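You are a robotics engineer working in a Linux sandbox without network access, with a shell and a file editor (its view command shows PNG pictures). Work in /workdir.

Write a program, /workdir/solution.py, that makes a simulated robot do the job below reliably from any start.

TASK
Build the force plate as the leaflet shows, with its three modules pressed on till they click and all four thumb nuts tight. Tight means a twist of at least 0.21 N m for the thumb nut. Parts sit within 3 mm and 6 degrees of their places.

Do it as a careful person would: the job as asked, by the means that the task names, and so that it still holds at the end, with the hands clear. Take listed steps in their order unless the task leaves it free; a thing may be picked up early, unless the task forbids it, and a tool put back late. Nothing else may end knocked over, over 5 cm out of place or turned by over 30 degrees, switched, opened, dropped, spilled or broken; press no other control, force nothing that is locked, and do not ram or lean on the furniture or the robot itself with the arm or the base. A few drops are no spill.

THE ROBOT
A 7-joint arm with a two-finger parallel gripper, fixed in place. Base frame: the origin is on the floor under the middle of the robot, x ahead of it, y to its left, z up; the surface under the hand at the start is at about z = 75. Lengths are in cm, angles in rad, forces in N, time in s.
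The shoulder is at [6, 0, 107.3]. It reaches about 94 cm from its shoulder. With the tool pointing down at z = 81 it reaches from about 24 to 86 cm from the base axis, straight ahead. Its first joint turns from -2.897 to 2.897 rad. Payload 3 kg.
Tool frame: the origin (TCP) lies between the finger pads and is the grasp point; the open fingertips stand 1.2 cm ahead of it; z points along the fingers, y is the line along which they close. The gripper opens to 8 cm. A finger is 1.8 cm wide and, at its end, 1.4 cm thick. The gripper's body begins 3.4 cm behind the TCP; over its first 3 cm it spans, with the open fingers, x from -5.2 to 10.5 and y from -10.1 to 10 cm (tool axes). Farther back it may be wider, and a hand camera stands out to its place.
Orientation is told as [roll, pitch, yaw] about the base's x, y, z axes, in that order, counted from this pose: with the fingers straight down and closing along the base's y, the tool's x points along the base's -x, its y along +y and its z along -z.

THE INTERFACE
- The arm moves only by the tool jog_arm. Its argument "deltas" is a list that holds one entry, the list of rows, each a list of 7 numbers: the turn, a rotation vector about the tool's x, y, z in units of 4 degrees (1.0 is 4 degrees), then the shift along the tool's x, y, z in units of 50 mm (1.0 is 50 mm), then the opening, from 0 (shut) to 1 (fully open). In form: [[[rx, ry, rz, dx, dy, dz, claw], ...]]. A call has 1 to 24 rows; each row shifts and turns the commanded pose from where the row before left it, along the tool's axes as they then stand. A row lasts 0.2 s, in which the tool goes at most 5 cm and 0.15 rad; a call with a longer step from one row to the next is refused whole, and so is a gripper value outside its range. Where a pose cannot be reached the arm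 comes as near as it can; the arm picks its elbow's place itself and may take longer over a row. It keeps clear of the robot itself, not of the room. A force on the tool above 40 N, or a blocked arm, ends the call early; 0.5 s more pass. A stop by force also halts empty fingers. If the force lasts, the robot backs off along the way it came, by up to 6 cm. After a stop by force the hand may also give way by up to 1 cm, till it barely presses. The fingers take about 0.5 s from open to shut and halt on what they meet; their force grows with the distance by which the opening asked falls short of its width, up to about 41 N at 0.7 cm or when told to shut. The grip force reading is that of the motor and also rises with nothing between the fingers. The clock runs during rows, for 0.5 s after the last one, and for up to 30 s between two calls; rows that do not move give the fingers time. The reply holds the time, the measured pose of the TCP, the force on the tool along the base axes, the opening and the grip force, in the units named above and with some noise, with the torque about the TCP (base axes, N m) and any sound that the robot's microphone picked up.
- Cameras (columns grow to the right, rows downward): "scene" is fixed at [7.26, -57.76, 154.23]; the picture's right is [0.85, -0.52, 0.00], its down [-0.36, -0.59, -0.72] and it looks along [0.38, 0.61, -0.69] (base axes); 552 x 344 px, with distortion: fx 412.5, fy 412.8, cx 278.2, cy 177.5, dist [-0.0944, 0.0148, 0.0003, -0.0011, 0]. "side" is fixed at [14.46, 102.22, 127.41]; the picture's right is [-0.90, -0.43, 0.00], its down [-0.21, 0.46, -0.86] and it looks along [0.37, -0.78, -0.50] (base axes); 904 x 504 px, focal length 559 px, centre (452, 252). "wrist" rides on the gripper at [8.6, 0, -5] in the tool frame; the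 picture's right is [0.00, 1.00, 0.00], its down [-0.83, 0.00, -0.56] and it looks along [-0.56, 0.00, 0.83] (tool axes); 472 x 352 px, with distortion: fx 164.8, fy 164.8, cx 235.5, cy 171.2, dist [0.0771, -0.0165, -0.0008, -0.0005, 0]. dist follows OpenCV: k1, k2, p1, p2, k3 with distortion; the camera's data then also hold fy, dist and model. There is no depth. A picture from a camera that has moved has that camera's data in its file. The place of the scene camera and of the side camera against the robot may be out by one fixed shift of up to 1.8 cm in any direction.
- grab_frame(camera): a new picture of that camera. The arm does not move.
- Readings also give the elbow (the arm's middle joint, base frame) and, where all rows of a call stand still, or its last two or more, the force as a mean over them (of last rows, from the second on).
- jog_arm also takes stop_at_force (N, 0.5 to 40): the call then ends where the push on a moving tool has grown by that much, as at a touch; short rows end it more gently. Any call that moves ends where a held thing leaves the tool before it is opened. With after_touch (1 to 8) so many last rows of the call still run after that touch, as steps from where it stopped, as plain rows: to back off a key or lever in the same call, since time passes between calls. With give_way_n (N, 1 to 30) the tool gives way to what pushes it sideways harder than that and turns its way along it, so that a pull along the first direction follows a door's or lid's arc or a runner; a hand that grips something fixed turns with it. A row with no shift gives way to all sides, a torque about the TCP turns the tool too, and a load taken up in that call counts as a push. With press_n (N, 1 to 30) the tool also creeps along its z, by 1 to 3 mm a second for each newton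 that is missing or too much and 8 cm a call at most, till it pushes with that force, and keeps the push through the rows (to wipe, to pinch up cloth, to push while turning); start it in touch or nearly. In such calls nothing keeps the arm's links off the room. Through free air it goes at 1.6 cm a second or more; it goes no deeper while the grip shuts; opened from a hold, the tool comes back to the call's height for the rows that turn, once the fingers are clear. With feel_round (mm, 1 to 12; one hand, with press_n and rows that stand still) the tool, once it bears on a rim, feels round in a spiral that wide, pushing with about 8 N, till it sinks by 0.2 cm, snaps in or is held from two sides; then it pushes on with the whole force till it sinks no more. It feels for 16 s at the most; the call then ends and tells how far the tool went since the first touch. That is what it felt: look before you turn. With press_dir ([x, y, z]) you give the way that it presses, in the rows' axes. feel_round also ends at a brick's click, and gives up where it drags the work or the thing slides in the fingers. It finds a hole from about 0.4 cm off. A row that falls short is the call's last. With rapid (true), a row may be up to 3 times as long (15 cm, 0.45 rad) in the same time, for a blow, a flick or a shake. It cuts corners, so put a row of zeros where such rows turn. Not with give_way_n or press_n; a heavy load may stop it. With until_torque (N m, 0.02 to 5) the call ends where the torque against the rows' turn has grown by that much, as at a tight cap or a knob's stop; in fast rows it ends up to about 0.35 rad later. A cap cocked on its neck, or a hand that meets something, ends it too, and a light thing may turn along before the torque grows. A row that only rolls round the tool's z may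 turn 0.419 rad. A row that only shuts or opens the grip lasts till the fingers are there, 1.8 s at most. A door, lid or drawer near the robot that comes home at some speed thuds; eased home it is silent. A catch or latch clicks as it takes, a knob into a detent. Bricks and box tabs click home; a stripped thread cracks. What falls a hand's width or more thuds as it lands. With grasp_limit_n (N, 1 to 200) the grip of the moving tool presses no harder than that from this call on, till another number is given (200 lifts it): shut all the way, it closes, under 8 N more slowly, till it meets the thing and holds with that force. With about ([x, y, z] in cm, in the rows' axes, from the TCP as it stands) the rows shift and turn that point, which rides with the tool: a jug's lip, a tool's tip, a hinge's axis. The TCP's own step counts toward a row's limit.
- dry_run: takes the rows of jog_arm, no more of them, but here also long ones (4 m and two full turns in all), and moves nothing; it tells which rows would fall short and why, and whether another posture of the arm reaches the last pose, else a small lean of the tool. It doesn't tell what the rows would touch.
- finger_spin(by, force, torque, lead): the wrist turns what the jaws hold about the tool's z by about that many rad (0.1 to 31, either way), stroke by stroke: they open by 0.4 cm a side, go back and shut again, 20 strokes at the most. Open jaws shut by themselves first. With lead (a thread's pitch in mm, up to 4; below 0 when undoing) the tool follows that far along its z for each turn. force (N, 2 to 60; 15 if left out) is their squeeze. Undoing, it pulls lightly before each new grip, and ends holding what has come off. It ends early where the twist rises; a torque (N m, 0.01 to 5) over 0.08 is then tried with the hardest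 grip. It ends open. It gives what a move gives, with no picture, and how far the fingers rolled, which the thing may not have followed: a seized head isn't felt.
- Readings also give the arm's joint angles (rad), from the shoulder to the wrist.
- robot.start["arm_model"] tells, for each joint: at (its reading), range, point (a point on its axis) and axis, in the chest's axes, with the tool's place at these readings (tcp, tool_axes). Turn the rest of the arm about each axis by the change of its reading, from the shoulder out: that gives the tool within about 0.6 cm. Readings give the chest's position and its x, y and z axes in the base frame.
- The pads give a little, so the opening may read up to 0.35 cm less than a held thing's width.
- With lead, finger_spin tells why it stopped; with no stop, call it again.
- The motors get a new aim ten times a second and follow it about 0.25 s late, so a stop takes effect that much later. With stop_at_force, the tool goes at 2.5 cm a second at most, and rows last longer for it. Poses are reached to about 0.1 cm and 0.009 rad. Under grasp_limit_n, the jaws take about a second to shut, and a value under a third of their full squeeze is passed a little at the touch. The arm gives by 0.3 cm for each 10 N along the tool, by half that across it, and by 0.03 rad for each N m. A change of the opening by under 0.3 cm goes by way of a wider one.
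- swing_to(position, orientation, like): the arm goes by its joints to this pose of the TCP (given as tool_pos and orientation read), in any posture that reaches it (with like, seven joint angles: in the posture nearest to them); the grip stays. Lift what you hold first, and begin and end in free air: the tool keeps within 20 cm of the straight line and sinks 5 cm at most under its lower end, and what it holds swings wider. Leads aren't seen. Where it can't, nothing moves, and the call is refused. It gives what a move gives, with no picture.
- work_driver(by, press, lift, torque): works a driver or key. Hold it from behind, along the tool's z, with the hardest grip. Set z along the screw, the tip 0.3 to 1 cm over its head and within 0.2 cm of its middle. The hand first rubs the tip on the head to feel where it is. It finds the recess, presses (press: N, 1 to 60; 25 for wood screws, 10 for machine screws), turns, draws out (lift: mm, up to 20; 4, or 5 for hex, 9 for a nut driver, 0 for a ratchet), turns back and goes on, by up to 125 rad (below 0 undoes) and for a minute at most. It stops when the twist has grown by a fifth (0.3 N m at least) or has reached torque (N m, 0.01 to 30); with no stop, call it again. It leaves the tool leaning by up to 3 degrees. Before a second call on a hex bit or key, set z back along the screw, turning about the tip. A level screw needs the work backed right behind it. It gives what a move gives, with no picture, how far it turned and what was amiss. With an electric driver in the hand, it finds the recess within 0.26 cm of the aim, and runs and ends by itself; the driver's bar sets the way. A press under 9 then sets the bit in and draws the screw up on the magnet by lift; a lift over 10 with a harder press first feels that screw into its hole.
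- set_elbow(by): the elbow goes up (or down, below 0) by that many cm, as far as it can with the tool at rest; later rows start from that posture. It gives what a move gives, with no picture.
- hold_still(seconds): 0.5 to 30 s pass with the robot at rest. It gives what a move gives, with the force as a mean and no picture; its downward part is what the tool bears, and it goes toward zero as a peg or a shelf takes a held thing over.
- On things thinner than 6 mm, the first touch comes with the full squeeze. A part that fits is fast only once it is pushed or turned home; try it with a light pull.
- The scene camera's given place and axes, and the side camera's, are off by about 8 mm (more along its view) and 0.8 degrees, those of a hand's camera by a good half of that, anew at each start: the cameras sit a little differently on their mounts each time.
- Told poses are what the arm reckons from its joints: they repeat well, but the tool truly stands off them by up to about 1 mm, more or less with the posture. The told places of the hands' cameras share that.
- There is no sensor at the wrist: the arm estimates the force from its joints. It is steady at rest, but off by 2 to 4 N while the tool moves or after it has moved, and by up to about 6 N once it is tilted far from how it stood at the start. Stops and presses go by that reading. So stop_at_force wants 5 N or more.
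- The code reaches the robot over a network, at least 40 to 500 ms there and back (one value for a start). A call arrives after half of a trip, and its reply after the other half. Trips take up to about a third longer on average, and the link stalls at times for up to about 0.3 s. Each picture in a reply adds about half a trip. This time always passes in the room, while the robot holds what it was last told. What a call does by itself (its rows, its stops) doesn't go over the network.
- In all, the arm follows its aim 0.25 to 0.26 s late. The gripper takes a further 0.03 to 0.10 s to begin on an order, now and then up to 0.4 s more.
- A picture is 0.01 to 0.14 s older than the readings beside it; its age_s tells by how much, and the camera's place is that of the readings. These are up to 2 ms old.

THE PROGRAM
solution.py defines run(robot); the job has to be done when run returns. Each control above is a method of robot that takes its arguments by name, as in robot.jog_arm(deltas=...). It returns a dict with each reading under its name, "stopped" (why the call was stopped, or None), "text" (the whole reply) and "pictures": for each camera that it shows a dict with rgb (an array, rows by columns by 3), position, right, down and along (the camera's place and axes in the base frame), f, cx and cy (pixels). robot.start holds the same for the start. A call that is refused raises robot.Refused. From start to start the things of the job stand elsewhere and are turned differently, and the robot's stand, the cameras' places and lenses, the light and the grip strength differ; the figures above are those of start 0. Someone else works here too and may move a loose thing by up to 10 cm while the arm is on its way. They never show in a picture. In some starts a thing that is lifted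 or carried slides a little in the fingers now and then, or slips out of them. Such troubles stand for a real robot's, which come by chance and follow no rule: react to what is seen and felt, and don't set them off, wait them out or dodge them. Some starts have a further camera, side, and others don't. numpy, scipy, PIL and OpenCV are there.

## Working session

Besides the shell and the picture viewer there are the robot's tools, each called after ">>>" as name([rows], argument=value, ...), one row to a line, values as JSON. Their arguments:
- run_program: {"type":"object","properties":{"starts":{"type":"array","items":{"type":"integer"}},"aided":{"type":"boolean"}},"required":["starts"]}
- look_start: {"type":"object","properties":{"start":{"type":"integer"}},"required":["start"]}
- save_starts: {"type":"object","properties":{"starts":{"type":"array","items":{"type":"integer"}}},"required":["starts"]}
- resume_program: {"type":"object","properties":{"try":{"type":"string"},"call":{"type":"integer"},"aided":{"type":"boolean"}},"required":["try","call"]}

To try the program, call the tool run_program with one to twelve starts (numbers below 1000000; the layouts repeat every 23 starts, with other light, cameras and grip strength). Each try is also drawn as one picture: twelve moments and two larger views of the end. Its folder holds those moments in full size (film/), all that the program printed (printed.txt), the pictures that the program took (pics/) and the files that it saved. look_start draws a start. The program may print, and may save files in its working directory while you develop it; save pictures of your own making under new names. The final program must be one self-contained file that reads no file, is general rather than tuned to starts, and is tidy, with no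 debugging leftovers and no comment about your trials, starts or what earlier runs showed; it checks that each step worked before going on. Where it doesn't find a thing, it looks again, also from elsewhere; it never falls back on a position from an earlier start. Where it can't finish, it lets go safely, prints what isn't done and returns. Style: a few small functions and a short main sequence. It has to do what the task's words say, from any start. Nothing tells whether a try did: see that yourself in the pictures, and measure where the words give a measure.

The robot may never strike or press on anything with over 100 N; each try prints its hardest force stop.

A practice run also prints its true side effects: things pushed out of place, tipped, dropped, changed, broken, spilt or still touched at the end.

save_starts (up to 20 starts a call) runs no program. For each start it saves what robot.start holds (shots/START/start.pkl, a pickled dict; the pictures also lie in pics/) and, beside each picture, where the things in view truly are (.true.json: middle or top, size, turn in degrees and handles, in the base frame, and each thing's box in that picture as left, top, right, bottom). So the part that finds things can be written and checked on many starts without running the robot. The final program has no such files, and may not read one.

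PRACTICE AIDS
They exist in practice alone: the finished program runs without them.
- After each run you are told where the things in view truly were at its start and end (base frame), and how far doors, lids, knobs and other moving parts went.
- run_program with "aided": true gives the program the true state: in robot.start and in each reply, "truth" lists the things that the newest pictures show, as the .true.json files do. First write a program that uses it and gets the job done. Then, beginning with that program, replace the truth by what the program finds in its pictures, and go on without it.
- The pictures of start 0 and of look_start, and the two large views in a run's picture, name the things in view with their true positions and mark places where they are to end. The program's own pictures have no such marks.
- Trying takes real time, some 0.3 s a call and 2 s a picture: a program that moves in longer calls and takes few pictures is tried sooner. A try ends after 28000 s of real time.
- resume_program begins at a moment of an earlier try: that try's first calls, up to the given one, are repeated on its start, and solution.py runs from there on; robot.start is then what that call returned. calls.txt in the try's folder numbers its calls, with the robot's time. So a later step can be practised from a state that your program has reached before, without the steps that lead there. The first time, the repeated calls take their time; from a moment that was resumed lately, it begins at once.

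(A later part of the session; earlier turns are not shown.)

```bash
cd /workdir; wc -l src/*.py; cat src/p1.py
```

```text
  602 src/p1.py
  259 src/p2.py
  369 src/p3.py
  246 src/p4.py
 1476 total
"""Build the force plate as its leaflet shows.

Lengths are in cm and angles in degrees. A pose is a 4 x 4 matrix in the robot's base frame;
the origin of a part is the middle of its underside.
"""
from contextlib import suppress
from dataclasses import dataclass
from functools import cached_property, lru_cache
from itertools import product, takewhile
from operator import itemgetter
from typing import NamedTuple

import cv2
import numpy as np
from numpy.linalg import inv, norm
from scipy.optimize import least_squares
from scipy.spatial.transform import Rotation

TABLE = 75.0
FIRST = itemgetter(0)


# ---------------------------------------------------------------- geometry

def shift(x=0.0, y=0.0, z=0.0):
    pose = np.eye(4)
    pose[:3, 3] = x, y, z
    return pose


def turn(x=0.0, y=0.0, z=0.0):
    pose = np.eye(4)
    pose[:3, :3] = cv2.Rodrigues(np.radians([float(x), y, z]))[0]
    return pose


def nudge(step):
    return shift(*step[:3]) @ turn(*step[3:])


def step_between(a, b):
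    """The shift and the rotation vector that lead from pose a to pose b, in a's axes."""
    pose = inv(a) @ b
    return np.r_[pose[:3, 3], Rotation.from_matrix(pose[:3, :3]).as_rotvec(degrees=True)]


def apply(pose, points):
    return np.asarray(points) @ pose[:3, :3].T + pose[:3, 3]


def heading(vector):
    return np.degrees(np.arctan2(vector[1], vector[0]))


def unit(vectors):
    return vectors / (norm(vectors, axis=-1, keepdims=True) + 1e-12)


def swing(a, b):
    """The shortest rotation vector that takes direction a to direction b."""
    axis = np.cross(a, b)
    return unit(axis) * heading((np.dot(a, b), norm(axis)))


class Prism:
    """A convex upright prism. One without height is a mark: the rim of a hole or socket."""

    def __init__(self, outline, bottom, top, smooth=False):
        self.smooth, self.mark, self.sides = smooth, top == bottom, len(outline)
        n, i = self.sides, np.arange(len(outline))
        j = (i + 1) % n
        outward = unit((outline[j] - outline) @ [[0, -1, 0], [1, 0, 0]])
        self.normals = np.vstack([outward, [0, 0, 1], [0, 0, -1]])
        self.offsets = np.r_[(outward[:, :2] * outline).sum(1), top, -bottom]
        self.corners = np.c_[np.tile(outline, (2, 1)), np.repeat([top, bottom], n)]
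        self.edges = self.corners[np.r_[np.c_[i, j], np.c_[i, j] + n, np.c_[j, j + n]]]
        self.edge_faces = np.c_[np.tile(i, 3), np.r_[np.repeat([n, n + 1], n), j]]

    def edges_facing(self, eye):
        front = (self.normals @ eye > self.offsets)[self.edge_faces]
        seen = front.any(1)
        if self.smooth:
            seen[2 * self.sides:] &= ~front[2 * self.sides:].all(1)
        if self.mark:
            seen[self.sides:] = False
            seen &= self.facing(eye) > 0
        return self.edges[seen]

    def facing(self, eye):
        """From -1 to 1: how squarely a mark faces the eye. Those at height 0 are on the underside."""
        middle = self.corners.mean(0)
        return unit(eye - middle)[2] * (1 if middle[2] else -1)

    def hides(self, eye, points, margin):
        slope = (points - eye) @ self.normals.T + 1e-12
        crossing = (self.offsets + margin - self.normals @ eye) / slope
        enter = np.where(slope < 0, crossing, 0).max(1, initial=0)
        leave = np.where(slope > 0, crossing, 1).min(1, initial=1)
        return (enter < leave) & (not self.mark)


def box(length, width, bottom, top, x=0.0, y=0.0):
    square = np.array([[1, 1], [-1, 1], [-1, -1], [1, -1]])
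    return Prism(square * [length / 2, width / 2] + [x, y], bottom, top)


def rod(width, bottom, top, x=0.0, y=0.0, sides=24):
    angles = (np.arange(sides) + 0.5) * 2 * np.pi / sides
    outline = np.c_[np.cos(angles), np.sin(angles)] * width / 2 + [x, y]
    return Prism(outline, bottom, top, smooth=True)


def hole(width, z, x=0.0, y=0.0):
    return rod(width, z, z, x, y, sides=12)


# ---------------------------------------------------------------- the kit

# Tests on the logarithms of brightness (v), red/green (r) and blue/green (b), less the table's.
COLOURS = {
    "table": lambda v, r, b: (v > -0.75) & (abs(r + 0.5 * b) < 0.025) & (b > -0.13) & (b < 0.06),
    "shade": lambda v, r, b: (v > -0.9) & (v < -0.17) & (abs(r + 0.5 * b) < 0.08) & (b > 0.2 * v - 0.08) & (b < 0.01),
    "paper": lambda v, r, b: (v > -0.25) & (r + 0.5 * b > 0.035) & (abs(r - 0.07) < 0.05) & (abs(b) < 0.07),
    "grey": lambda v, r, b: (v > -1.0) & (v < -0.1) & (r < -0.02) & (b > 0.1) & (b < 0.28),
    "blue": lambda v, r, b: (r < -0.05) & (b > 0.28),
    "green": lambda v, r, b: (v > -1.2) & (r < -0.2) & (b < 0.1),
    "orange": lambda v, r, b: (r + 0.2 * b > 0.19) & (b < -0.3),
    "yellow": lambda v, r, b: (r + 0.2 * b < 0.19) & (r > -0.1) & (r + 0.55 * b < -0.09),
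    "wood": lambda v, r, b: (v > -1.1) & (abs(r + 0.55 * b) < 0.075) & (b < -0.11) & (b > -0.5),
    "brown": lambda v, r, b: (v < -0.4) & (r > 0.1) & (r + 0.55 * b > 0.075) & (b > -0.35),
    "black": lambda v, r, b: ((v < -0.85) & (abs(r) < 0.14) & (abs(b - 0.05) < 0.22)
                              & ((b > 0.02) | (v < 0.62 * cv2.erode(v, np.ones((15, 15)))))),
    "white": lambda v, r, b: (v > -0.3) & (b + 0.6 * r > 0.042) & (abs(r) < 0.12) & (b > 0),
    "red": lambda v, r, b: (r > 0.4) & (b > -0.35),
    "steel": lambda v, r, b: (v > -1.2) & (r + 0.6 * b > 0.025) & (r > -0.045) & (b > -0.15),
}
# How tall a thing of each colour stands on the table.
HEIGHTS = {"steel": 2.2, "white": 2.6, "grey": 1.2, "brown": 1.2, "green": 1.8, "wood": 2.6,
           "yellow": 3.0, "orange": 3.0, "black": 3.7, "blue": 4.0, "table": 0.0, "shade": 0.0}

STUDS = list(product((-10.5, 10.5), (-4.2, 4.2)))
SENSOR_HOLES = [(-10.5, 0.0), (10.5, 0.0)]
PEG_HOLES = list(product((-3.6, 3.6), (-3.05, 3.05)))
FACES = (turn(), turn(y=90), turn(x=180), turn(x=90))
ON_TABLE = (2, 2, 0.03, 0.2, 0.2, 20)
ANY_WAY = (2, 2, 2, 10, 10, 20)


@dataclass(eq=False)
class Kind:
    name: str
    colour: str
    shape: list                 # prisms; the first one has the colour
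    grips: tuple = ()           # (x, z, heading of the closing line, width), the best first
    entry: float = 0.0          # how far it sinks once it has met its stud, hole or fence
    faces: tuple = FACES        # the ways it can come to rest, upright first
    play: tuple = ON_TABLE      # how freely it shifts and turns where it lies
    aslant: float = 51.0        # how far the fingers may lean against it as it is put in
    thread: float = 0.0         # how far above its seat it rests till it is screwed down
    round: bool = False
    slender: bool = False       # it may lie as well as stand
    clicks: bool = False

    def __post_init__(self):
        self.middle, self.size = self.shape[0].corners.mean(0), np.ptp(self.shape[0].corners, axis=0)
        self.corners = np.vstack([prism.corners for prism in self.shape])
        self.bounds = [(self.corners.min(0) + self.corners.max(0)) / 2], np.ptp([self.corners], axis=1) / 2
        self.rests = [shift(z=max(-self.lowest(face), 0)) @ face for face in self.faces[:4 - self.round]]
        self.perch = 0.2 + self.thread + 0.3 * self.clicks      # its greatest height when set on its seat
        self.spins = [turn(z=angle) for angle in range(0, 360, 15 if self.round else 180)]

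    def lowest(self, pose):
        return apply(pose, self.corners)[:, 2].min()

    def moved(self, pose, motion):
        """The pose after a motion about the part's middle, in the robot's axes."""
        middle = shift(*apply(pose, self.middle))
        return middle @ motion @ inv(middle) @ pose

    def settling(self, pose):
        """The rotation vector that takes the part onto its nearest face."""
        ups = [pose[:3, :3] @ (rest @ spin)[2, :3] for rest in self.rests for spin in self.spins]
        return swing(max(ups, key=itemgetter(2)), (0, 0, 1))


class Step(NamedTuple):
    kind: Kind
    host: Kind                  # what carries the part
    seat: np.ndarray            # its pose there


LEAFLET = Kind("leaflet", "paper", [box(30.2, 42, -0.2, 0, x=16.4)], faces=(turn(y=-60),))
BASE = Kind("base", "grey",
            [box(27, 19, 0.3, 1.2), box(3.32, 1.31, 1.2, 1.98, 0, 2),
             box(3.84, 1.06, 1.2, 1.98, -4.2, -7.4), box(1.86, 1.48, 1.2, 1.98, 4.2, -7.4)]
            + [rod(0.74, 1.2, 5.2, x, y + 2, sides=12) for x, y in STUDS])
AMPLIFIER = Kind("amplifier module", "green", [box(5, 3.6, 0, 1.8), box(3.4, 1.4, 0, 0)],
                 ((0, 1.5, 90, 3.6), (0, 1.5, 0, 5.0)), entry=0.8, clicks=True)
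BATTERY = Kind("battery module", "orange", [box(5.2, 2.6, 0, 3), box(3.9, 1.15, 0, 0)],
               ((0, 2.2, 0, 5.2), (0, 2.2, 90, 2.6)), entry=0.8, clicks=True)
RADIO = Kind("radio module", "white", [box(3.4, 2.6, 0, 2.6), box(1.95, 1.55, 0, 0)],
             ((0, 2.0, 0, 3.4), (0, 2.0, 90, 2.6)), entry=0.8, clicks=True)
RING = Kind("load ring", "steel", [rod(3.4, 0, 2.2), hole(0.85, 2.2), hole(0.85, 0)],
            ((0, 1.5, 0, 3.4),), entry=4.0, round=True)
DECK = Kind("deck plate", "blue",
            [box(25, 11.6, 0, 0.6)] + [box(1.2, 3, 0.6, 3.2, x) for x in (-6.35, 6.35)]
            + [hole(0.9, 0.6, x, y) for x, y in STUDS + SENSOR_HOLES + PEG_HOLES],
            ((-6.35, 2.1, 0, 1.2), (6.35, 2.1, 0, 1.2)), entry=1.8, faces=(shift(z=2.2),), play=ANY_WAY)
NUT = Kind("thumb nut", "yellow", [rod(2.96, 0.5, 1.6), rod(1.8, 0, 0.5), hole(0.85, 1.6), hole(0.85, 0)],
           ((0, 1.5, 0, 2.9),), entry=0.45, aslant=3, thread=0.78, round=True)
SENSOR = Kind("vibration sensor", "yellow", [rod(1.62, 1.65, 4.2), rod(1.9, 1.2, 1.65), rod(0.75, 0, 1.2)],
              ((0, 3.3, 0, 1.65),), entry=1.2, faces=(turn(), turn(y=93), turn(x=180)),
              aslant=65, round=True, slender=True)
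PEG = Kind("fence peg", "black", [rod(1.38, 1.3, 3.62), rod(0.75, 0, 1.3)],
           ((0, 2.9, 0, 1.35),), entry=1.3, aslant=65, round=True, slender=True)
BOARD = Kind("backing board", "brown", [box(11.2, 4.4, 0, 1.2)], ((0, 1.5, 90, 4.4),), entry=2.6)
PINE = Kind("pine test piece", "wood", [box(11.2, 4.4, 0, 4.4)], ((0, 3.2, 90, 4.4), (0, 4.5, 90, 4.4)), entry=1.4)

HOSTS = {BASE: np.eye(4), DECK: shift(0, 2, 3.4)}
THREAD_PITCH = 0.125
TIGHT = 0.21                    # N m

# The leaflet's steps, in their order.
STEPS = ([Step(AMPLIFIER, BASE, shift(0, 2, 1.2))]
         + [Step(RING, BASE, shift(x, y + 2, 1.2)) for x, y in STUDS]
         + [Step(DECK, BASE, HOSTS[DECK])]
         + [Step(NUT, DECK, shift(x, y, 0.6)) for x, y in STUDS]
         + [Step(SENSOR, DECK, shift(x, y, -0.6)) for x, y in SENSOR_HOLES]
         + [Step(PEG, DECK, shift(x, y, -0.7)) for x, y in PEG_HOLES]
         + [Step(BOARD, DECK, shift(z=0.6)), Step(PINE, DECK, shift(z=1.8))]
         + [Step(BATTERY, BASE, shift(-4.2, -7.4, 1.2)), Step(RADIO, BASE, shift(4.2, -7.4, 1.2))])


# ---------------------------------------------------------------- seeing

CAMERA = shift(8.63, 0, -5.09) @ turn(y=-34.2) @ turn(z=90)


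def fingers(gap):
    """Prisms that cover the gripper in a picture, in the tool's frame."""
    return [box(4.2, 20.2, -5, -3.3)] + [prism for side in (-1, 1)
            for prism in (box(2.1, 1.8, -0.9, 1.2, 0, side * (gap / 2 + 0.7)),
                          box(2.1, 1.8, -1.8, -0.6, 0, side * (gap / 2 + 1.4)),
                          box(2.4, 2.0, -4.0, -1.4, 0, side * (gap / 2 + 1.8)))]


@lru_cache(maxsize=None)
def pixel_rays(rows, columns, fx, fy, cx, cy, distortion):
    pixels = np.dstack(np.meshgrid(np.arange(columns) + 0.5, np.arange(rows) + 0.5))
    matrix = np.array([[fx, 0, cx], [0, fy, cy], [0, 0, 1]])
    flat = cv2.undistortPoints(pixels.reshape(-1, 1, 2), matrix, np.array(distortion))
    return np.dstack([flat.reshape(rows, columns, 2), np.ones((rows, columns))])


def grown(mask, pixels):
    return cv2.dilate(np.uint8(mask), np.ones((2 * pixels + 1,) * 2)) > 0


class View:
    """A picture of the wrist camera, with the poses of the camera and of the tool."""

    def __init__(self, picture, gap, correction, table_tone=None):
        self.told = shift(*picture["position"])
        axes = np.transpose([picture[axis] for axis in ("right", "down", "along")])
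        self.told[:3, :3] = Rotation.from_matrix(axes).as_matrix()
        self.tool = self.told @ inv(CAMERA)
        self.lens = (picture["f"], picture.get("fy", picture["f"]), picture["cx"], picture["cy"],
                     tuple(picture.get("dist", np.zeros(5))))
        self.rgb = np.float32(picture["rgb"])
        self.size = np.array(self.rgb.shape[1::-1])
        self.fingers = fingers(gap)
        self.table_tone = table_tone
        self.over_base = True       # where the picture may show the base
        self.correct(correction)

    def correct(self, correction):
        self.camera = self.told @ correction
        self.open = ~self.cover(self.fingers, self.tool)
        self.labels = {}

    def pixels(self, points):
        fx, fy, cx, cy, (k1, k2, p1, p2, _) = self.lens
        local = (points - self.camera[:3, 3]) @ self.camera[:3, :3]
        x, y = local[:, :2].T / np.maximum(local[:, 2], 0.1)
        r = np.minimum(x * x + y * y, 4)
        gain = 1 + k1 * r + k2 * r * r
        return np.transpose([(x * gain + 2 * p1 * x * y + p2 * (r + 2 * x * x)) * fx + cx - 0.5,
                             (y * gain + 2 * p2 * x * y + p1 * (r + 2 * y * y)) * fy + cy - 0.5])

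    @cached_property
    def slopes(self):
        """For each pixel, how far its ray runs while it sinks by 1 cm."""
        rays = pixel_rays(*self.rgb.shape[:2], *self.lens) @ self.camera[:3, :3].T
        return np.float32(rays / np.maximum(-rays[..., 2:], 1e-3))

    def ground(self, where, z):
        """The points at height z that the pixels show."""
        return self.camera[:3, 3] + self.slopes[where] * np.expand_dims(self.camera[2, 3] - z, -1)

    def outline(self, prism, pose):
        return cv2.convexHull(np.float32(self.pixels(apply(pose, prism.corners))).clip(-2000, 2000))[:, 0]

    def cover(self, shape, pose):
        mask = np.zeros(self.rgb.shape[:2], np.uint8)
        for prism in shape:
            cv2.fillConvexPoly(mask, np.int32(self.outline(prism, pose).round()), 1)
        return mask > 0

    @cached_property
    def tones(self):
        """Brightness and hue of each pixel against the table around it."""
        log = np.log(cv2.GaussianBlur(self.rgb, (0, 0), 0.7) + 8)
        tone = log @ np.float32([[0, 1, 0], [1, -1, -1], [0, 0, 1]])
        plain = cv2.morphologyEx(log, cv2.MORPH_GRADIENT, np.ones((5, 5))).max(2) < 0.08
        plain &= self.open & (norm(self.slopes, axis=2) < 2.2)
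        if self.table_tone is None:
            bright = tone[..., 0] > np.percentile(tone[plain][:, 0], 95) - 0.25
            self.table_tone = np.median(tone[plain & bright], axis=0)
        table = self.table_tone
        for tolerance in ((0.45, 0.03, 0.06), (0.15, 0.02, 0.04)):
            weight = plain & (abs(tone - table) < tolerance).all(2)
            usual = np.median(tone[weight], axis=0) if weight.sum() > 500 else self.table_tone
            sums = cv2.blur(cv2.blur(np.dstack([tone, weight]) * weight[..., None], (71, 71)), (71, 71))
            table = (sums[..., :3] + 0.01 * usual) / (sums[..., 3:] + 0.01)
        return cv2.split(np.float32(tone - table))

    def shows(self, colour):
        mask = COLOURS[colour](*self.tones) & self.open
        if colour == "steel":
            mask = self.shows("red") | (mask | self.shows("grey")) & ~self.bare_base
        return mask

    @cached_property
    def bare_base(self):
        """Where the base shows. Steel is brighter than it, or less blue."""
        plate = self.shows("grey") & self.over_base
        if not plate.any():
            return plate
        v, r, b = (tone - np.median(tone[plate]) for tone in self.tones)
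        return self.over_base & (v > -0.5) & (v < 0.23) & (abs(r) < 0.1) & (b > np.minimum(0.15 * v, 0) - 0.06)

    def label(self, colour):
        """Per pixel: 0 hidden, 1 something else, 2 a surface that parts lie on, 3 this colour."""
        if colour not in self.labels:
            own = cv2.medianBlur(np.uint8(self.shows(colour)), 3)
            backdrop = self.shows("table") | self.shows("grey") | self.shows("blue") | self.bare_base
            self.labels[colour] = np.uint8(np.where(own, 3, 1 + backdrop) * self.open)
        return self.labels[colour]


def overlap(view, kind, pose):
    """From 0 to 1: how well the part's outline matches a patch of its colour."""
    if (apply(inv(view.camera) @ pose, kind.shape[0].corners)[:, 2] < 2).any():
        return 0.0
    outline = view.outline(kind.shape[0], pose)
    area = cv2.contourArea(outline)
    rim = int(np.clip(0.3 * area ** 0.5, 2, 12))
    low, high = np.int32(np.clip([outline.min(0) - rim, outline.max(0) + rim + 2], 0, view.size))
    if (high <= low).any():
        return 0.0
    zone = np.zeros((high - low)[::-1], np.uint8)
    spokes = outline - (outline.min(0) + outline.max(0)) / 2
    polygon = np.int32((outline - 0.5 * spokes / norm(spokes, axis=1, keepdims=True) - low) * 16)
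    cv2.polylines(zone, [polygon], True, 4, 2 * rim, shift=4)
    cv2.fillConvexPoly(zone, polygon, 8, shift=4)
    zone += view.label(kind.colour)[low[1]:high[1], low[0]:high[0]]
    _, around, inside = np.bincount(zone.ravel(), minlength=12).reshape(3, 4)
    match = inside[3] / (max(inside[1:].sum(), 0.6 * area) + around[3] + 1)
    return match * min(1.0, around[2] / (0.4 * around[1:].sum() + 1))


def climb(score, pose, kind, play=None):
    """Shift and turn a part, in ever smaller steps, while its score rises: (score, pose)."""
    stride = np.r_[[kind.size.max() / 6] * 3, 8, 8, 8] * (np.array(play or kind.play) > 1)
    if kind.round and abs(pose[2, 2]) > 0.9:
        stride[5] = 0
    steps = [sign * step for step in np.diag(stride) if step.any() for sign in (1, -1)]
    best = score(pose)
    for scale in 0.5 ** np.arange(6 if kind.size.max() > 20 else 4):
        improved = True
        while improved:
            improved = False
            for step in steps:
                trial = kind.moved(pose, nudge(step * scale))
                value = score(trial)
                if value > best:
                    best, pose, improved = value, trial, True
    return best, pose


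def spot(view, kind, radius=80, floor=lambda point: TABLE, fallen=False):
    """Rough (score, pose) for each patch of colour that could be a part of this kind."""
    found = []
    own = np.uint8(view.label(kind.colour) == 3)
    for contour in cv2.findContours(own, cv2.RETR_EXTERNAL, cv2.CHAIN_APPROX_SIMPLE)[0]:
        if cv2.contourArea(contour) < 2 * np.sort(kind.size)[1:].prod():
            continue
        patch = cv2.drawContours(np.zeros_like(own), [contour], 0, 1, -1)
        depth = cv2.distanceTransform(np.pad(patch, 1), cv2.DIST_L2, 3)[1:-1, 1:-1]
        core = depth > 0.8 * depth.max()
        for rest in kind.rests if fallen else kind.rests[:1 + kind.slender]:
            middle = apply(rest, kind.middle)
            z = floor(view.ground(core, TABLE + 2).mean(0))
            point = np.median(view.ground(core, z + middle[2]), axis=0)
            if norm((point - view.camera[:3, 3])[:2]) > radius:
                continue
            yaws = range(0, 360, 20) if abs(rest[2, 2]) < 0.9 else [0] if kind.round else range(0, 180, 20)
            trials = [shift(*point) @ turn(z=yaw) @ shift(*-middle) @ rest for yaw in yaws]
            scores = [overlap(view, kind, trial) for trial in trials]
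            if max(scores) > 0.15:
                found.append(climb(lambda pose: overlap(view, kind, pose), trials[np.argmax(scores)], kind))
    return sorted(found, key=FIRST, reverse=True)


def edge_points(view, shape, pose, others):
    """Points on the edges that the camera can see, in the part's frame, and their directions."""
    eye = apply(inv(pose), view.camera[:3, 3])
    start, end = np.vstack([prism.edges_facing(eye) for prism in shape]).transpose(1, 0, 2)
    lengths = norm(view.pixels(apply(pose, start)) - view.pixels(apply(pose, end)), axis=1)
    counts = np.int32(np.clip(lengths / 2.5, 1, 60))
    along = np.repeat(end - start, counts, axis=0)
    share = np.concatenate([(np.arange(count) + 0.5) / count for count in counts])
    points = np.repeat(start, counts, axis=0) + along * share[:, None]
    pixels = view.pixels(apply(pose, points))
    seen = (pixels > 5).all(1) & (pixels < view.size - (6, 18)).all(1)
    blinds = [(shape, pose, -0.03), (view.fingers, view.tool, 0)]
    for prisms, place, margin in blinds + [(kind.shape, place, 0.2) for kind, place in others]:
        local = inv(place) @ pose
        for prism in prisms:
            seen &= ~prism.hides(apply(local, eye), apply(local, points), margin)
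    return points[seen], along[seen]


def find_edges(view, shape, pose, others, reach):
    """Search the picture across each edge point: (points, pixels found, normals, weights)."""
    points, along = edge_points(view, shape, pose, others)
    pixels = view.pixels(apply(pose, points))
    tangent = unit(view.pixels(apply(pose, points + 1e-3 * along)) - pixels)
    normal = tangent @ [[0, 1], [-1, 0]]
    across, beside = (abs(axis @ pixels.T - (axis * pixels).sum(1)[:, None]) for axis in (normal, tangent))
    alone = ~((across < 3) & (beside < 1.5) & (across > 0.5 * beside + 0.2)).any(1)
    points, pixels, tangent, normal = points[alone], pixels[alone], tangent[alone], normal[alone]
    if not len(points):
        return points, pixels, normal, np.zeros(0)
    offsets = np.arange(-reach - 1, reach + 1.01, 0.25)
    lines = pixels[:, None] + offsets[:, None] * normal[:, None]
    profile = np.mean([cv2.remap(view.rgb, np.float32(lines + k * tangent[:, None]), None, cv2.INTER_CUBIC)
                       for k in (-0.9, 0, 0.9)], axis=0).clip(4) ** 1.5
    change = profile[:, 6:] - profile[:, :-6]
    contrast = norm(1.8 * change - 0.8 * change.mean(2, keepdims=True), axis=2)
    contrast *= 5.3 / profile.mean((1, 2))[:, None] ** (2 / 3)
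    before, here, after, offsets = contrast[:, :-2], contrast[:, 1:-1], contrast[:, 2:], offsets[4:-4]
    peaks = here * ((here > before) & (here >= after) & (here > 8))
    best = np.arange(len(points)), (peaks * np.exp(-0.5 * (offsets / reach) ** 2)).argmax(1)
    fine = ((before - after)[best] / ((before - 2 * here + after)[best] - 1e-6)).clip(-1, 1) / 8
    return points, pixels + normal * (offsets[best[1]] + fine)[:, None], normal, np.minimum(peaks[best] / 30, 1)


def misses(view, pose, edges):
    points, pixels, normal, _ = edges
    return ((view.pixels(apply(pose, points)) - pixels) * normal).sum(1)


def fit(views, kind, pose, play, others=(), reaches=(6, 4, 2.5, 2)):
    """Lay the part's edges on those in the pictures: (share of the edges that match, pose).

    play tells how far it may shift along and turn about each of the robot's axes.
    """
    pivot = shift(*apply(pose, kind.middle))
    rest, x = inv(pivot) @ pose, np.zeros(6)

    def placed(x):
        return pivot @ nudge(x * play) @ rest

    def errors(x):
        return np.concatenate([0.5 * x] + [misses(view, placed(x), found) * found[3] for view, found in edges])

    for reach in reaches:
        edges = [(view, find_edges(view, kind.shape, placed(x), others, reach)) for view in views]
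        x = least_squares(errors, x, loss="soft_l1", f_scale=reach / 5, max_nfev=15).x
    hits = np.concatenate([(abs(misses(view, placed(x), found)) < 1) & (found[3] > 0) for view, found in edges])
    return hits.sum() / (len(hits) + 3), placed(x)


def refit(views, kind, pose, play, others=()):
    """Like fit, for a part that may be a centimetre or two from the given pose."""
    near = fit(views, kind, pose, np.multiply(play, 0.3), others, (5, 3, 2))
    return near if near[0] > 0.6 else max(near, fit(views, kind, pose, play, others, (20, 12, 7, 4, 2)), key=FIRST)


def hollows(views, kind, pose):
    """From 0 to 1, for each hole or socket in sight: how clearly it is darker than its surroundings."""
    found = []
    for mark in (prism for prism in kind.shape if prism.mark and kind is not DECK):
        facing, view = max(((mark.facing(apply(inv(pose), view.camera[:3, 3])), view) for view in views), key=FIRST)
        if facing > 0.4:
            rims = mark.corners * (0.3, 0.3, 1), mark.corners + 0.5 * unit(mark.corners * (1, 1, 0))
            pixels = np.float32([view.pixels(apply(pose, rim)) for rim in rims])
            inner, outer = np.median(cv2.remap(view.rgb, pixels, None, cv2.INTER_LINEAR).mean(2), axis=1) + 1
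            found.append(np.clip(2.2 * (1 - inner / outer), 0, 1))
    return found


def drilled(view, kind, pose):
    """Whether there are dark holes within the outline, as in the wooden rack."""
    inside = cv2.erode(np.uint8(view.cover(kind.shape, pose) & view.open), np.ones((13, 13)))
    dark = cv2.morphologyEx(view.tones[0], cv2.MORPH_BLACKHAT, np.ones((13, 13))) > 0.7
    return (dark & inside).sum() > 0.005 * inside.sum()


def recognise(view, kind, radius, floor, fallen):
    """(score, pose) for the parts of this kind in a view, judged by their colour and their edges."""
    found = []
    for score, rough in spot(view, kind, radius, floor, fallen)[:20 if fallen else 10]:
        for half in (0, 180) if abs(rough[2, 2]) < 0.5 else (0,):
            edges, pose = fit([view], kind, kind.moved(rough, turn(z=half)), kind.play,
                              reaches=(8, 5, 3, 2) if kind is DECK else (3, 2))
            for darkness in hollows([view], kind, pose):
                edges = (edges + 2 * darkness) / 3
            if kind is PINE and drilled(view, kind, pose):
                edges /= 4
            found.append((edges * (score + overlap(view, kind, pose)) / 2, pose))
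    found.sort(key=FIRST, reverse=True)
    middles = [apply(pose, kind.middle) for _, pose in found]
    return [item for k, item in enumerate(found) if all(norm((middles[k] - other)[:2]) > 1.8 for other in middles[:k])]


def study(views, kind, guess, floor):
    """(score, pose) of a part that may lie or lean any way, from views all round it."""
    def silhouette(pose):
        return np.mean([overlap(view, kind, pose) for view in views])

    def likelihood(edges, pose):
        handy = pose[:3, 2] @ unit((0, 0, 3 * TABLE) - pose[:3, 3])
        odd = np.interp(kind.lowest(pose) - floor, (-0.6, 0, 0.6), (10, 0, 5)) + (norm(kind.settling(pose)) > 8)
        return silhouette(pose) + edges + 0.5 * np.mean(hollows(views, kind, pose) or 0.5) + 0.04 * (handy - odd)

    def fitted(rough, roll):
        edges, pose = fit(views, kind, rough @ centre @ turn(x=roll) @ inv(centre), ANY_WAY)
        return edges, pose @ turn(z=heading(-pose[2]) * kind.round)

    centre, middle = shift(*kind.middle), shift(*apply(climb(silhouette, guess, kind, ANY_WAY)[1], kind.middle))
    trials = sorted((middle @ turn(z=yaw) @ turn(y=pitch) @ turn(x=roll) @ inv(centre)
                     for yaw, pitch, roll in product(range(0, 360, 30), (0, 45, 90), (0, 45, 90))), key=silhouette)
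    roughs = sorted((climb(silhouette, trial, kind, ANY_WAY) for trial in trials[:-30:-3]), key=FIRST)[-3:]
    rolls = (0,) if kind is DECK else (0, 90, 180, 270)
    edges, pose = max((fitted(rough, roll) for _, rough in roughs + [(0, guess)] for roll in rolls),
                      key=lambda item: likelihood(*item))
    level = norm(kind.settling(pose)) < 8 and kind.size.max() < 10
    possible = kind.lowest(pose) > floor - 1.4
    return edges * silhouette(pose) * possible, kind.moved(pose, turn(*kind.settling(pose) * level))


def right_way_round(views, base):
    def agreement(pose):
        return sum(fit([view], BASE, pose, [1] * 5 + [3], reaches=(12, 8, 5, 3))[0] for view in views)

    return max((base, base @ turn(z=180)), key=agreement)


def calibrate(views, base):
    """Find how the camera truly sits on the hand from views of the base: (correction, base)."""
    play = np.array([0.5, 0.5, 0.5, 0.5, 0.5, 0.5, 2, 2, 10])

    def placed(x):
        step = x * play
        for view in views:
            view.camera = view.told @ nudge(step[:6])
        return base @ shift(*step[6:8]) @ turn(z=step[8])

    def errors(x):
        pose = placed(x)
        return np.concatenate([0.5 * x] + [misses(view, pose, found) * found[3] for view, found in edges])

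    x = np.zeros(9)
    for reach in (3, 2):
        pose, edges = placed(x), []
        for view in views:
            rough = climb(lambda trial: overlap(view, BASE, trial), pose, BASE)[1]
            close = fit([view], BASE, rough, [1] * 5 + [3], reaches=(12, 8, 5, 3))[1]
            edges.append((view, find_edges(view, BASE.shape, close, (), reach)))
        x = least_squares(errors, x, loss="soft_l1", f_scale=reach / 5).x
    return nudge((x * play)[:6]), placed(x)


def find_leaflet(views, near):
    """(score, pose) of the leaflet, which leans back from the robot somewhere on the table."""
    def votes(view):
        paper = cv2.medianBlur(np.uint8(view.shows("paper")), 3)
        sheet = cv2.morphologyEx(paper, cv2.MORPH_CLOSE, np.ones((25, 25)))
        ink = cv2.morphologyEx(view.tones[0], cv2.MORPH_BLACKHAT, np.ones((9, 9))) * sheet > 0.15
        printed = sheet & grown(ink, 8)
        return (1.5 * printed - 0.5 - 0.5 * view.shows("table")) * view.open

    def score(pose):
        return sum(vote[view.cover(LEAFLET.shape, pose)].sum() for view, vote in voters)

    voters = [(view, votes(view)) for view in views]
    trials = [turn(z=heading(near) + side) @ shift(distance, 0, TABLE) @ turn(z=yaw) @ LEAFLET.rests[0]
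              for side, distance, yaw in product(range(-48, 49, 8), range(55, 110, 8), (-25, 0, 25))]
    trials.sort(key=score, reverse=True)
    return max((climb(score, trial, LEAFLET) for trial in trials[:6]), key=FIRST)
```

```bash
cd /workdir; cat src/p2.py
```

```text
# ---------------------------------------------------------------- planning

SHOULDER = np.array([6.0, 0.0, 107.3])
DOWN = turn(y=180)
CRUISE = TABLE + 14             # here the tool and its load pass over everything but the leaflet
SKYLINE = TABLE + 7.1           # only the leaflet and the test piece, once in place, stand higher
LEANS = range(-30, 51, 10)      # how far the hand can lean over the table, about its closing line
TWISTS = (-90, 180)             # the easy range of the hand's heading against the arm's
DETOUR = 8                      # the cost of setting a part down to take it anew, the first time
BARRED = 1000                   # the cost of a pose that must not be taken


def to_polar(tool):
    """Azimuth, radius and height about the shoulder, twist, and two angles of lean."""
    spoke = tool[:2, 3] - SHOULDER[:2]
    local = turn(z=-heading(spoke)) @ tool
    lean = swing((0, 0, -1), local[:3, 2])
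    twist = heading(-(turn(*-lean) @ local)[:, 0])
    return np.array([heading(spoke), norm(spoke), tool[2, 3], (twist + 135) % 360 - 135, *lean[:2]])


def from_polar(azimuth, radius, z, twist=0.0, lean_x=0.0, lean_y=0.0):
    place = shift(*SHOULDER[:2]) @ turn(z=azimuth) @ shift(radius, 0, z)
    return place @ turn(lean_x, lean_y) @ turn(z=twist) @ DOWN


@lru_cache(maxsize=None)
def hand_boxes(gap):
    """Centres and half sizes of boxes round the fingers (the first six), gripper, camera and wrist."""
    spans = [((-0.9, side * gap / 2, back), (0.9, side * (gap / 2 + thickness), front))
             for back, front, thickness in ((-0.6, 1.2, 1.4), (-1.5, -0.6, 2.0), (-3.4, -1.5, 2.6))
             for side in (-1, 1)]
    spans += [((-2.1, -10.1, -6), (2.1, 10.1, -3.4)), ((-3.1, -10.3, -10), (3.1, 10.3, -6)),
              ((-5.3, -1.7, -7.8), (-2, 1.7, -4.4)), ((7.4, -1.8, -7), (10.3, 1.8, -4.6)),
              ((2, -1.8, -10.5), (11, 1.8, -6)), ((-4.6, -4.6, -16), (4.6, 4.6, -10)),
              ((-6.5, -6.5, -29), (6.5, 6.5, -15))]
    return np.mean(spans, axis=1), np.ptp(spans, axis=1) / 2


def distances(points, pose, boxes):
    """How far each point is from the nearest of the boxes; below zero if it is inside."""
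    beyond = abs(apply(inv(pose), points)[:, None] - boxes[0]) - boxes[1]
    return (norm(beyond.clip(0), axis=2) + beyond.max(2).clip(None, 0)).min(1)


def lows(pose, boxes):
    """The height of each box's lowest corner."""
    return apply(pose, boxes[0])[:, 2] - boxes[1] @ abs(pose[2, :3])


def tip_height(tool, opening):
    return tool[2, 3] - abs(tool[2, :3]) @ (0.9, opening / 2 + 1, 1.2)


def crowding(clutter, tool, opening):
    """The cost of bringing the hand down to this pose among loose things."""
    room = np.min([distances(clutter, shift(z=z) @ tool, hand_boxes(opening)) for z in (0, 1.5)], axis=0)
    lack = np.sort((0.7 - room).clip(0) ** 2)
    return lack.sum() + 8 * lack[-4:].sum()


def strain(tool):
    """The cost of a pose that stretches or folds the arm, or winds the wrist up."""
    line = apply(tool, (0, 0, -20.7)) - SHOULDER
    along = line @ tool[:3, 2]
    wrist = along, np.sqrt(line @ line - along ** 2) - 8.8
    stretch, wound = norm(wrist), abs(to_polar(tool)[3] - np.mean(TWISTS))
    if not 21 < stretch < 71.6 or wound > 162:
        return BARRED
    bend = heading(wrist) - 12 - np.degrees(np.arccos((stretch ** 2 + 39.3 ** 2 - 32.7 ** 2) / (78.6 * stretch)))
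    return (0.3 * max(stretch - 68, 0) ** 2 + 0.1 * max(28 - stretch, 0) ** 2
            + 0.005 * max(5 - bend, 0) ** 2 + (wound / 140) ** 6 + BARRED * (bend < -28))


def surface(shape, pose):
    """Points on the tops of the prisms, at most about 1 cm apart."""
    points = []
    for prism in (prism for prism in shape if not prism.mark):
        if prism.smooth:
            points.append(prism.corners[:prism.sides:2])
        else:
            low, high = prism.corners.min(0), prism.corners.max(0)
            xs, ys = (np.linspace(low[k], high[k], int(high[k] - low[k]) + 2) for k in (0, 1))
            points.append(list(product(xs, ys, [high[2]])))
    return apply(pose, np.vstack(points))


@dataclass
class Grasp:
    kind: Kind
    tool: np.ndarray            # where the tool takes the part
    held: np.ndarray            # the part's pose in the tool's frame
    width: float
    opening: float
    cost: float


def closing_lines(kind, pose):
    """(cost, point, direction, width) for each way of closing the fingers on a part at this pose."""
    if pose[2, 2] > 0.9:
        return [(0.3 * rank, apply(pose, (x, 0, z)), (pose @ spin @ turn(z=line))[:3, 0], width)
                for rank, (x, z, line, width) in enumerate(kind.grips) for spin in kind.spins]
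    point = apply(pose, (0, 0, kind.grips[0][1]) if kind.slender else kind.middle)
    return [(0, point, sign * pose[:3, axis], kind.size[axis]) for axis in ([1] if kind.round else range(3))
            for sign in (1, -1) if abs(pose[2, axis]) < 0.6 and kind.size[axis] < 6]


def grasps(kind, pose, floor):
    """The ways to take a part that rests at this pose on a surface of this height, plainest first.

    A lean about the closing line stays in the grip. A skew across it, or a place to one side
    of the part, is taken up by the part as the fingers shut.
    """
    def cost(line, lean, skew, room, side):
        return line[0] + 0.08 * abs(lean) + 0.8 * abs(skew) + 1.5 * (1.6 - room) + 6 * abs(side)

    sides = (0,) if kind.slender and pose[2, 2] > 0.9 else (0, -1, 1)
    styles = product(closing_lines(kind, pose), LEANS, range(-24, 25, 4), (1.6, 0.8), sides)
    for style in sorted(styles, key=lambda style: cost(*style)):
        (_, point, line, width), lean, skew, room, side = style
        tool, across = shift(*point), unit(np.cross(line, (0, 0, -1)))
        tool[:3, :3] = np.transpose([across, line, np.cross(across, line)]) @ turn(y=lean)[:3, :3]
        needed = width + room + 0.04 * abs(skew)
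        aslant, opening = tool @ shift(y=side * (8 - needed) / 2) @ turn(x=skew), 8.0 if side else needed
        lift = shift(z=max(floor + (0.15 if kind.slender else 0.3) - tip_height(aslant, opening), 0))
        if lift[2, 3] < (0.9 if pose[2, 2] > 0.9 else 1.3):
            yield Grasp(kind, lift @ aslant, inv(lift @ tool) @ pose, width, opening, cost(*style))


def route(start, goal, height, widest):
    """Tool poses up to a height, round the shoulder within a radius, and down to the goal."""
    first, last = to_polar(start), to_polar(goal)
    stops = np.array([first, first, first, last, last, last])
    stops[1:5, 2] = stops[1:5, 2].clip(height)
    stops[2:4, 1] = stops[2:4, 1].clip(None, widest)
    poses = []
    for a, b in zip(stops, stops[1:]):
        azimuth, radius, z, twist, *lean = b - a
        length = norm([np.radians(azimuth) * max(a[1], b[1]), radius, z])
        count = int(np.ceil(max(length / 4, norm([azimuth + twist, *lean]) / 7.5) - 0.05))
        poses += [from_polar(*state) for state in np.linspace(a, b, count + 1)[1:]]
    return poses[:-1] + [goal]


# ---------------------------------------------------------------- moving

class Setback(Exception):
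    """A step went wrong and may be tried again."""


class Moved(Setback):
    """Somebody has moved the part."""


class Missing(Exception):
    """A part is nowhere to be seen."""


class Arm:
    def __init__(self, robot):
        self.robot = robot
        self.reading = robot.start
        self.aim = self.tool        # the commanded pose, about which the tool hunts a little
        self.opening = 8.0
        self.load = None            # the grasp of what is in the hand
        self.sounds = ""

    @property
    def tool(self):
        rotation = Rotation.from_euler("xyz", self.reading["orientation"]).as_rotvec(degrees=True)
        return shift(*self.reading["tool_pos"]) @ turn(*rotation) @ DOWN

    @property
    def gap(self):
        return self.reading["finger_gap"]

    @property
    def twist(self):
        return to_polar(self.aim)[3]

    @property
    def other_twist(self):
        return self.twist + (90 if self.twist < np.mean(TWISTS) else -90)

    def rows(self, steps):
        return [[[float(value) for value in (*step[3:] / 4, *step[:3] / 5, self.opening / 8)] for step in steps]]

    def jog(self, steps, **options):
        """Run steps in the tool's axes; tell why they were stopped, if they were."""
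        for first in range(0, len(steps), 24):
            self.reading = self.robot.jog_arm(deltas=self.rows(steps[first:first + 24]), **options)
            self.sounds += str(self.reading.get("heard", ""))
            for step in steps[first:first + 24]:
                self.aim = self.aim @ nudge(step)
            error, stopped = step_between(self.aim, self.tool), self.reading["stopped"]
            astray = stopped or norm(error[:3]) > 0.25 or norm(error[3:]) > 1.5
            self.aim = self.tool if astray else self.aim @ nudge(0.25 * error)
            if self.load and (self.gap < self.load.width - 0.55 or "left the tool" in str(stopped)):
                self.load = None
                raise Setback("it slipped out of the fingers")
            if any(key.startswith("out of reach") for key in self.reading):
                raise Setback("the arm has come to the end of its reach")
            if stopped:
                break
        return stopped

    def take_posture(self, reading):
        """Go by the joints to the pose and the posture of an earlier reading."""
        self.reading = self.robot.swing_to(position=reading["tool_pos"], orientation=reading["orientation"],
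                                           like=reading["joint angles"])
        self.aim = self.tool

    def follow(self, poses, speed=24.0, **options):
        steps, start = [], self.aim
        for goal in poses:
            whole = step_between(start, goal)
            count = int(max(norm(whole[:3]) / (0.2 * speed), norm(whole[3:]) / 8.4)) + 1
            steps += [step_between(nudge(whole * k / count), nudge(whole * (k + 1) / count)) for k in range(count)]
            start = goal
        return self.jog(steps, **options)

    def can_follow(self, poses):
        poses = [self.aim] + poses[::-(len(poses) // 24 + 1)][::-1]
        steps = [step_between(a, b) for a, b in zip(poses, poses[1:])]
        return "would fall short" not in self.robot.dry_run(deltas=self.rows(steps))

    def rise(self, height, speed=10):
        self.follow([shift(z=height) @ self.aim], speed)

    def lower(self, goal, force, speed=2.5):
        """Go down to the goal unless something is in the way; how far it stayed short."""
        self.follow([goal], speed, stop_at_force=force)
        return self.tool[2, 3] - goal[2, 3]

    def set_opening(self, opening):
        self.opening = min(opening, 8.0)
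        self.jog(np.zeros((1, 6)))

    def release(self):
        self.load = None
        self.set_opening(self.gap + 0.9)
        self.rise(5)

    def press(self, force, steps=np.zeros((4, 6)), **options):
        """Push straight down with this force, then take the push off; the tool's height at its deepest."""
        self.jog(steps, press_n=force, press_dir=(-self.tool[2, :3]).tolist(), **options)
        deepest = self.tool
        if not self.reading["stopped"]:
            self.rise(0.03 * force)
        self.aim[2, 3] = deepest[2, 3]
        return deepest[2, 3]

    def twist_to(self, twist, sink=0.0, stride=23.5, **options):
        """Roll about the tool's own axis, sinking by so much for each full turn."""
        angle = self.twist - twist
        count = int(abs(angle) / stride) + 1
        return self.jog(np.tile([0, 0, sink * angle / 360, 0, 0, angle], (count, 1)) / count, **options)
```

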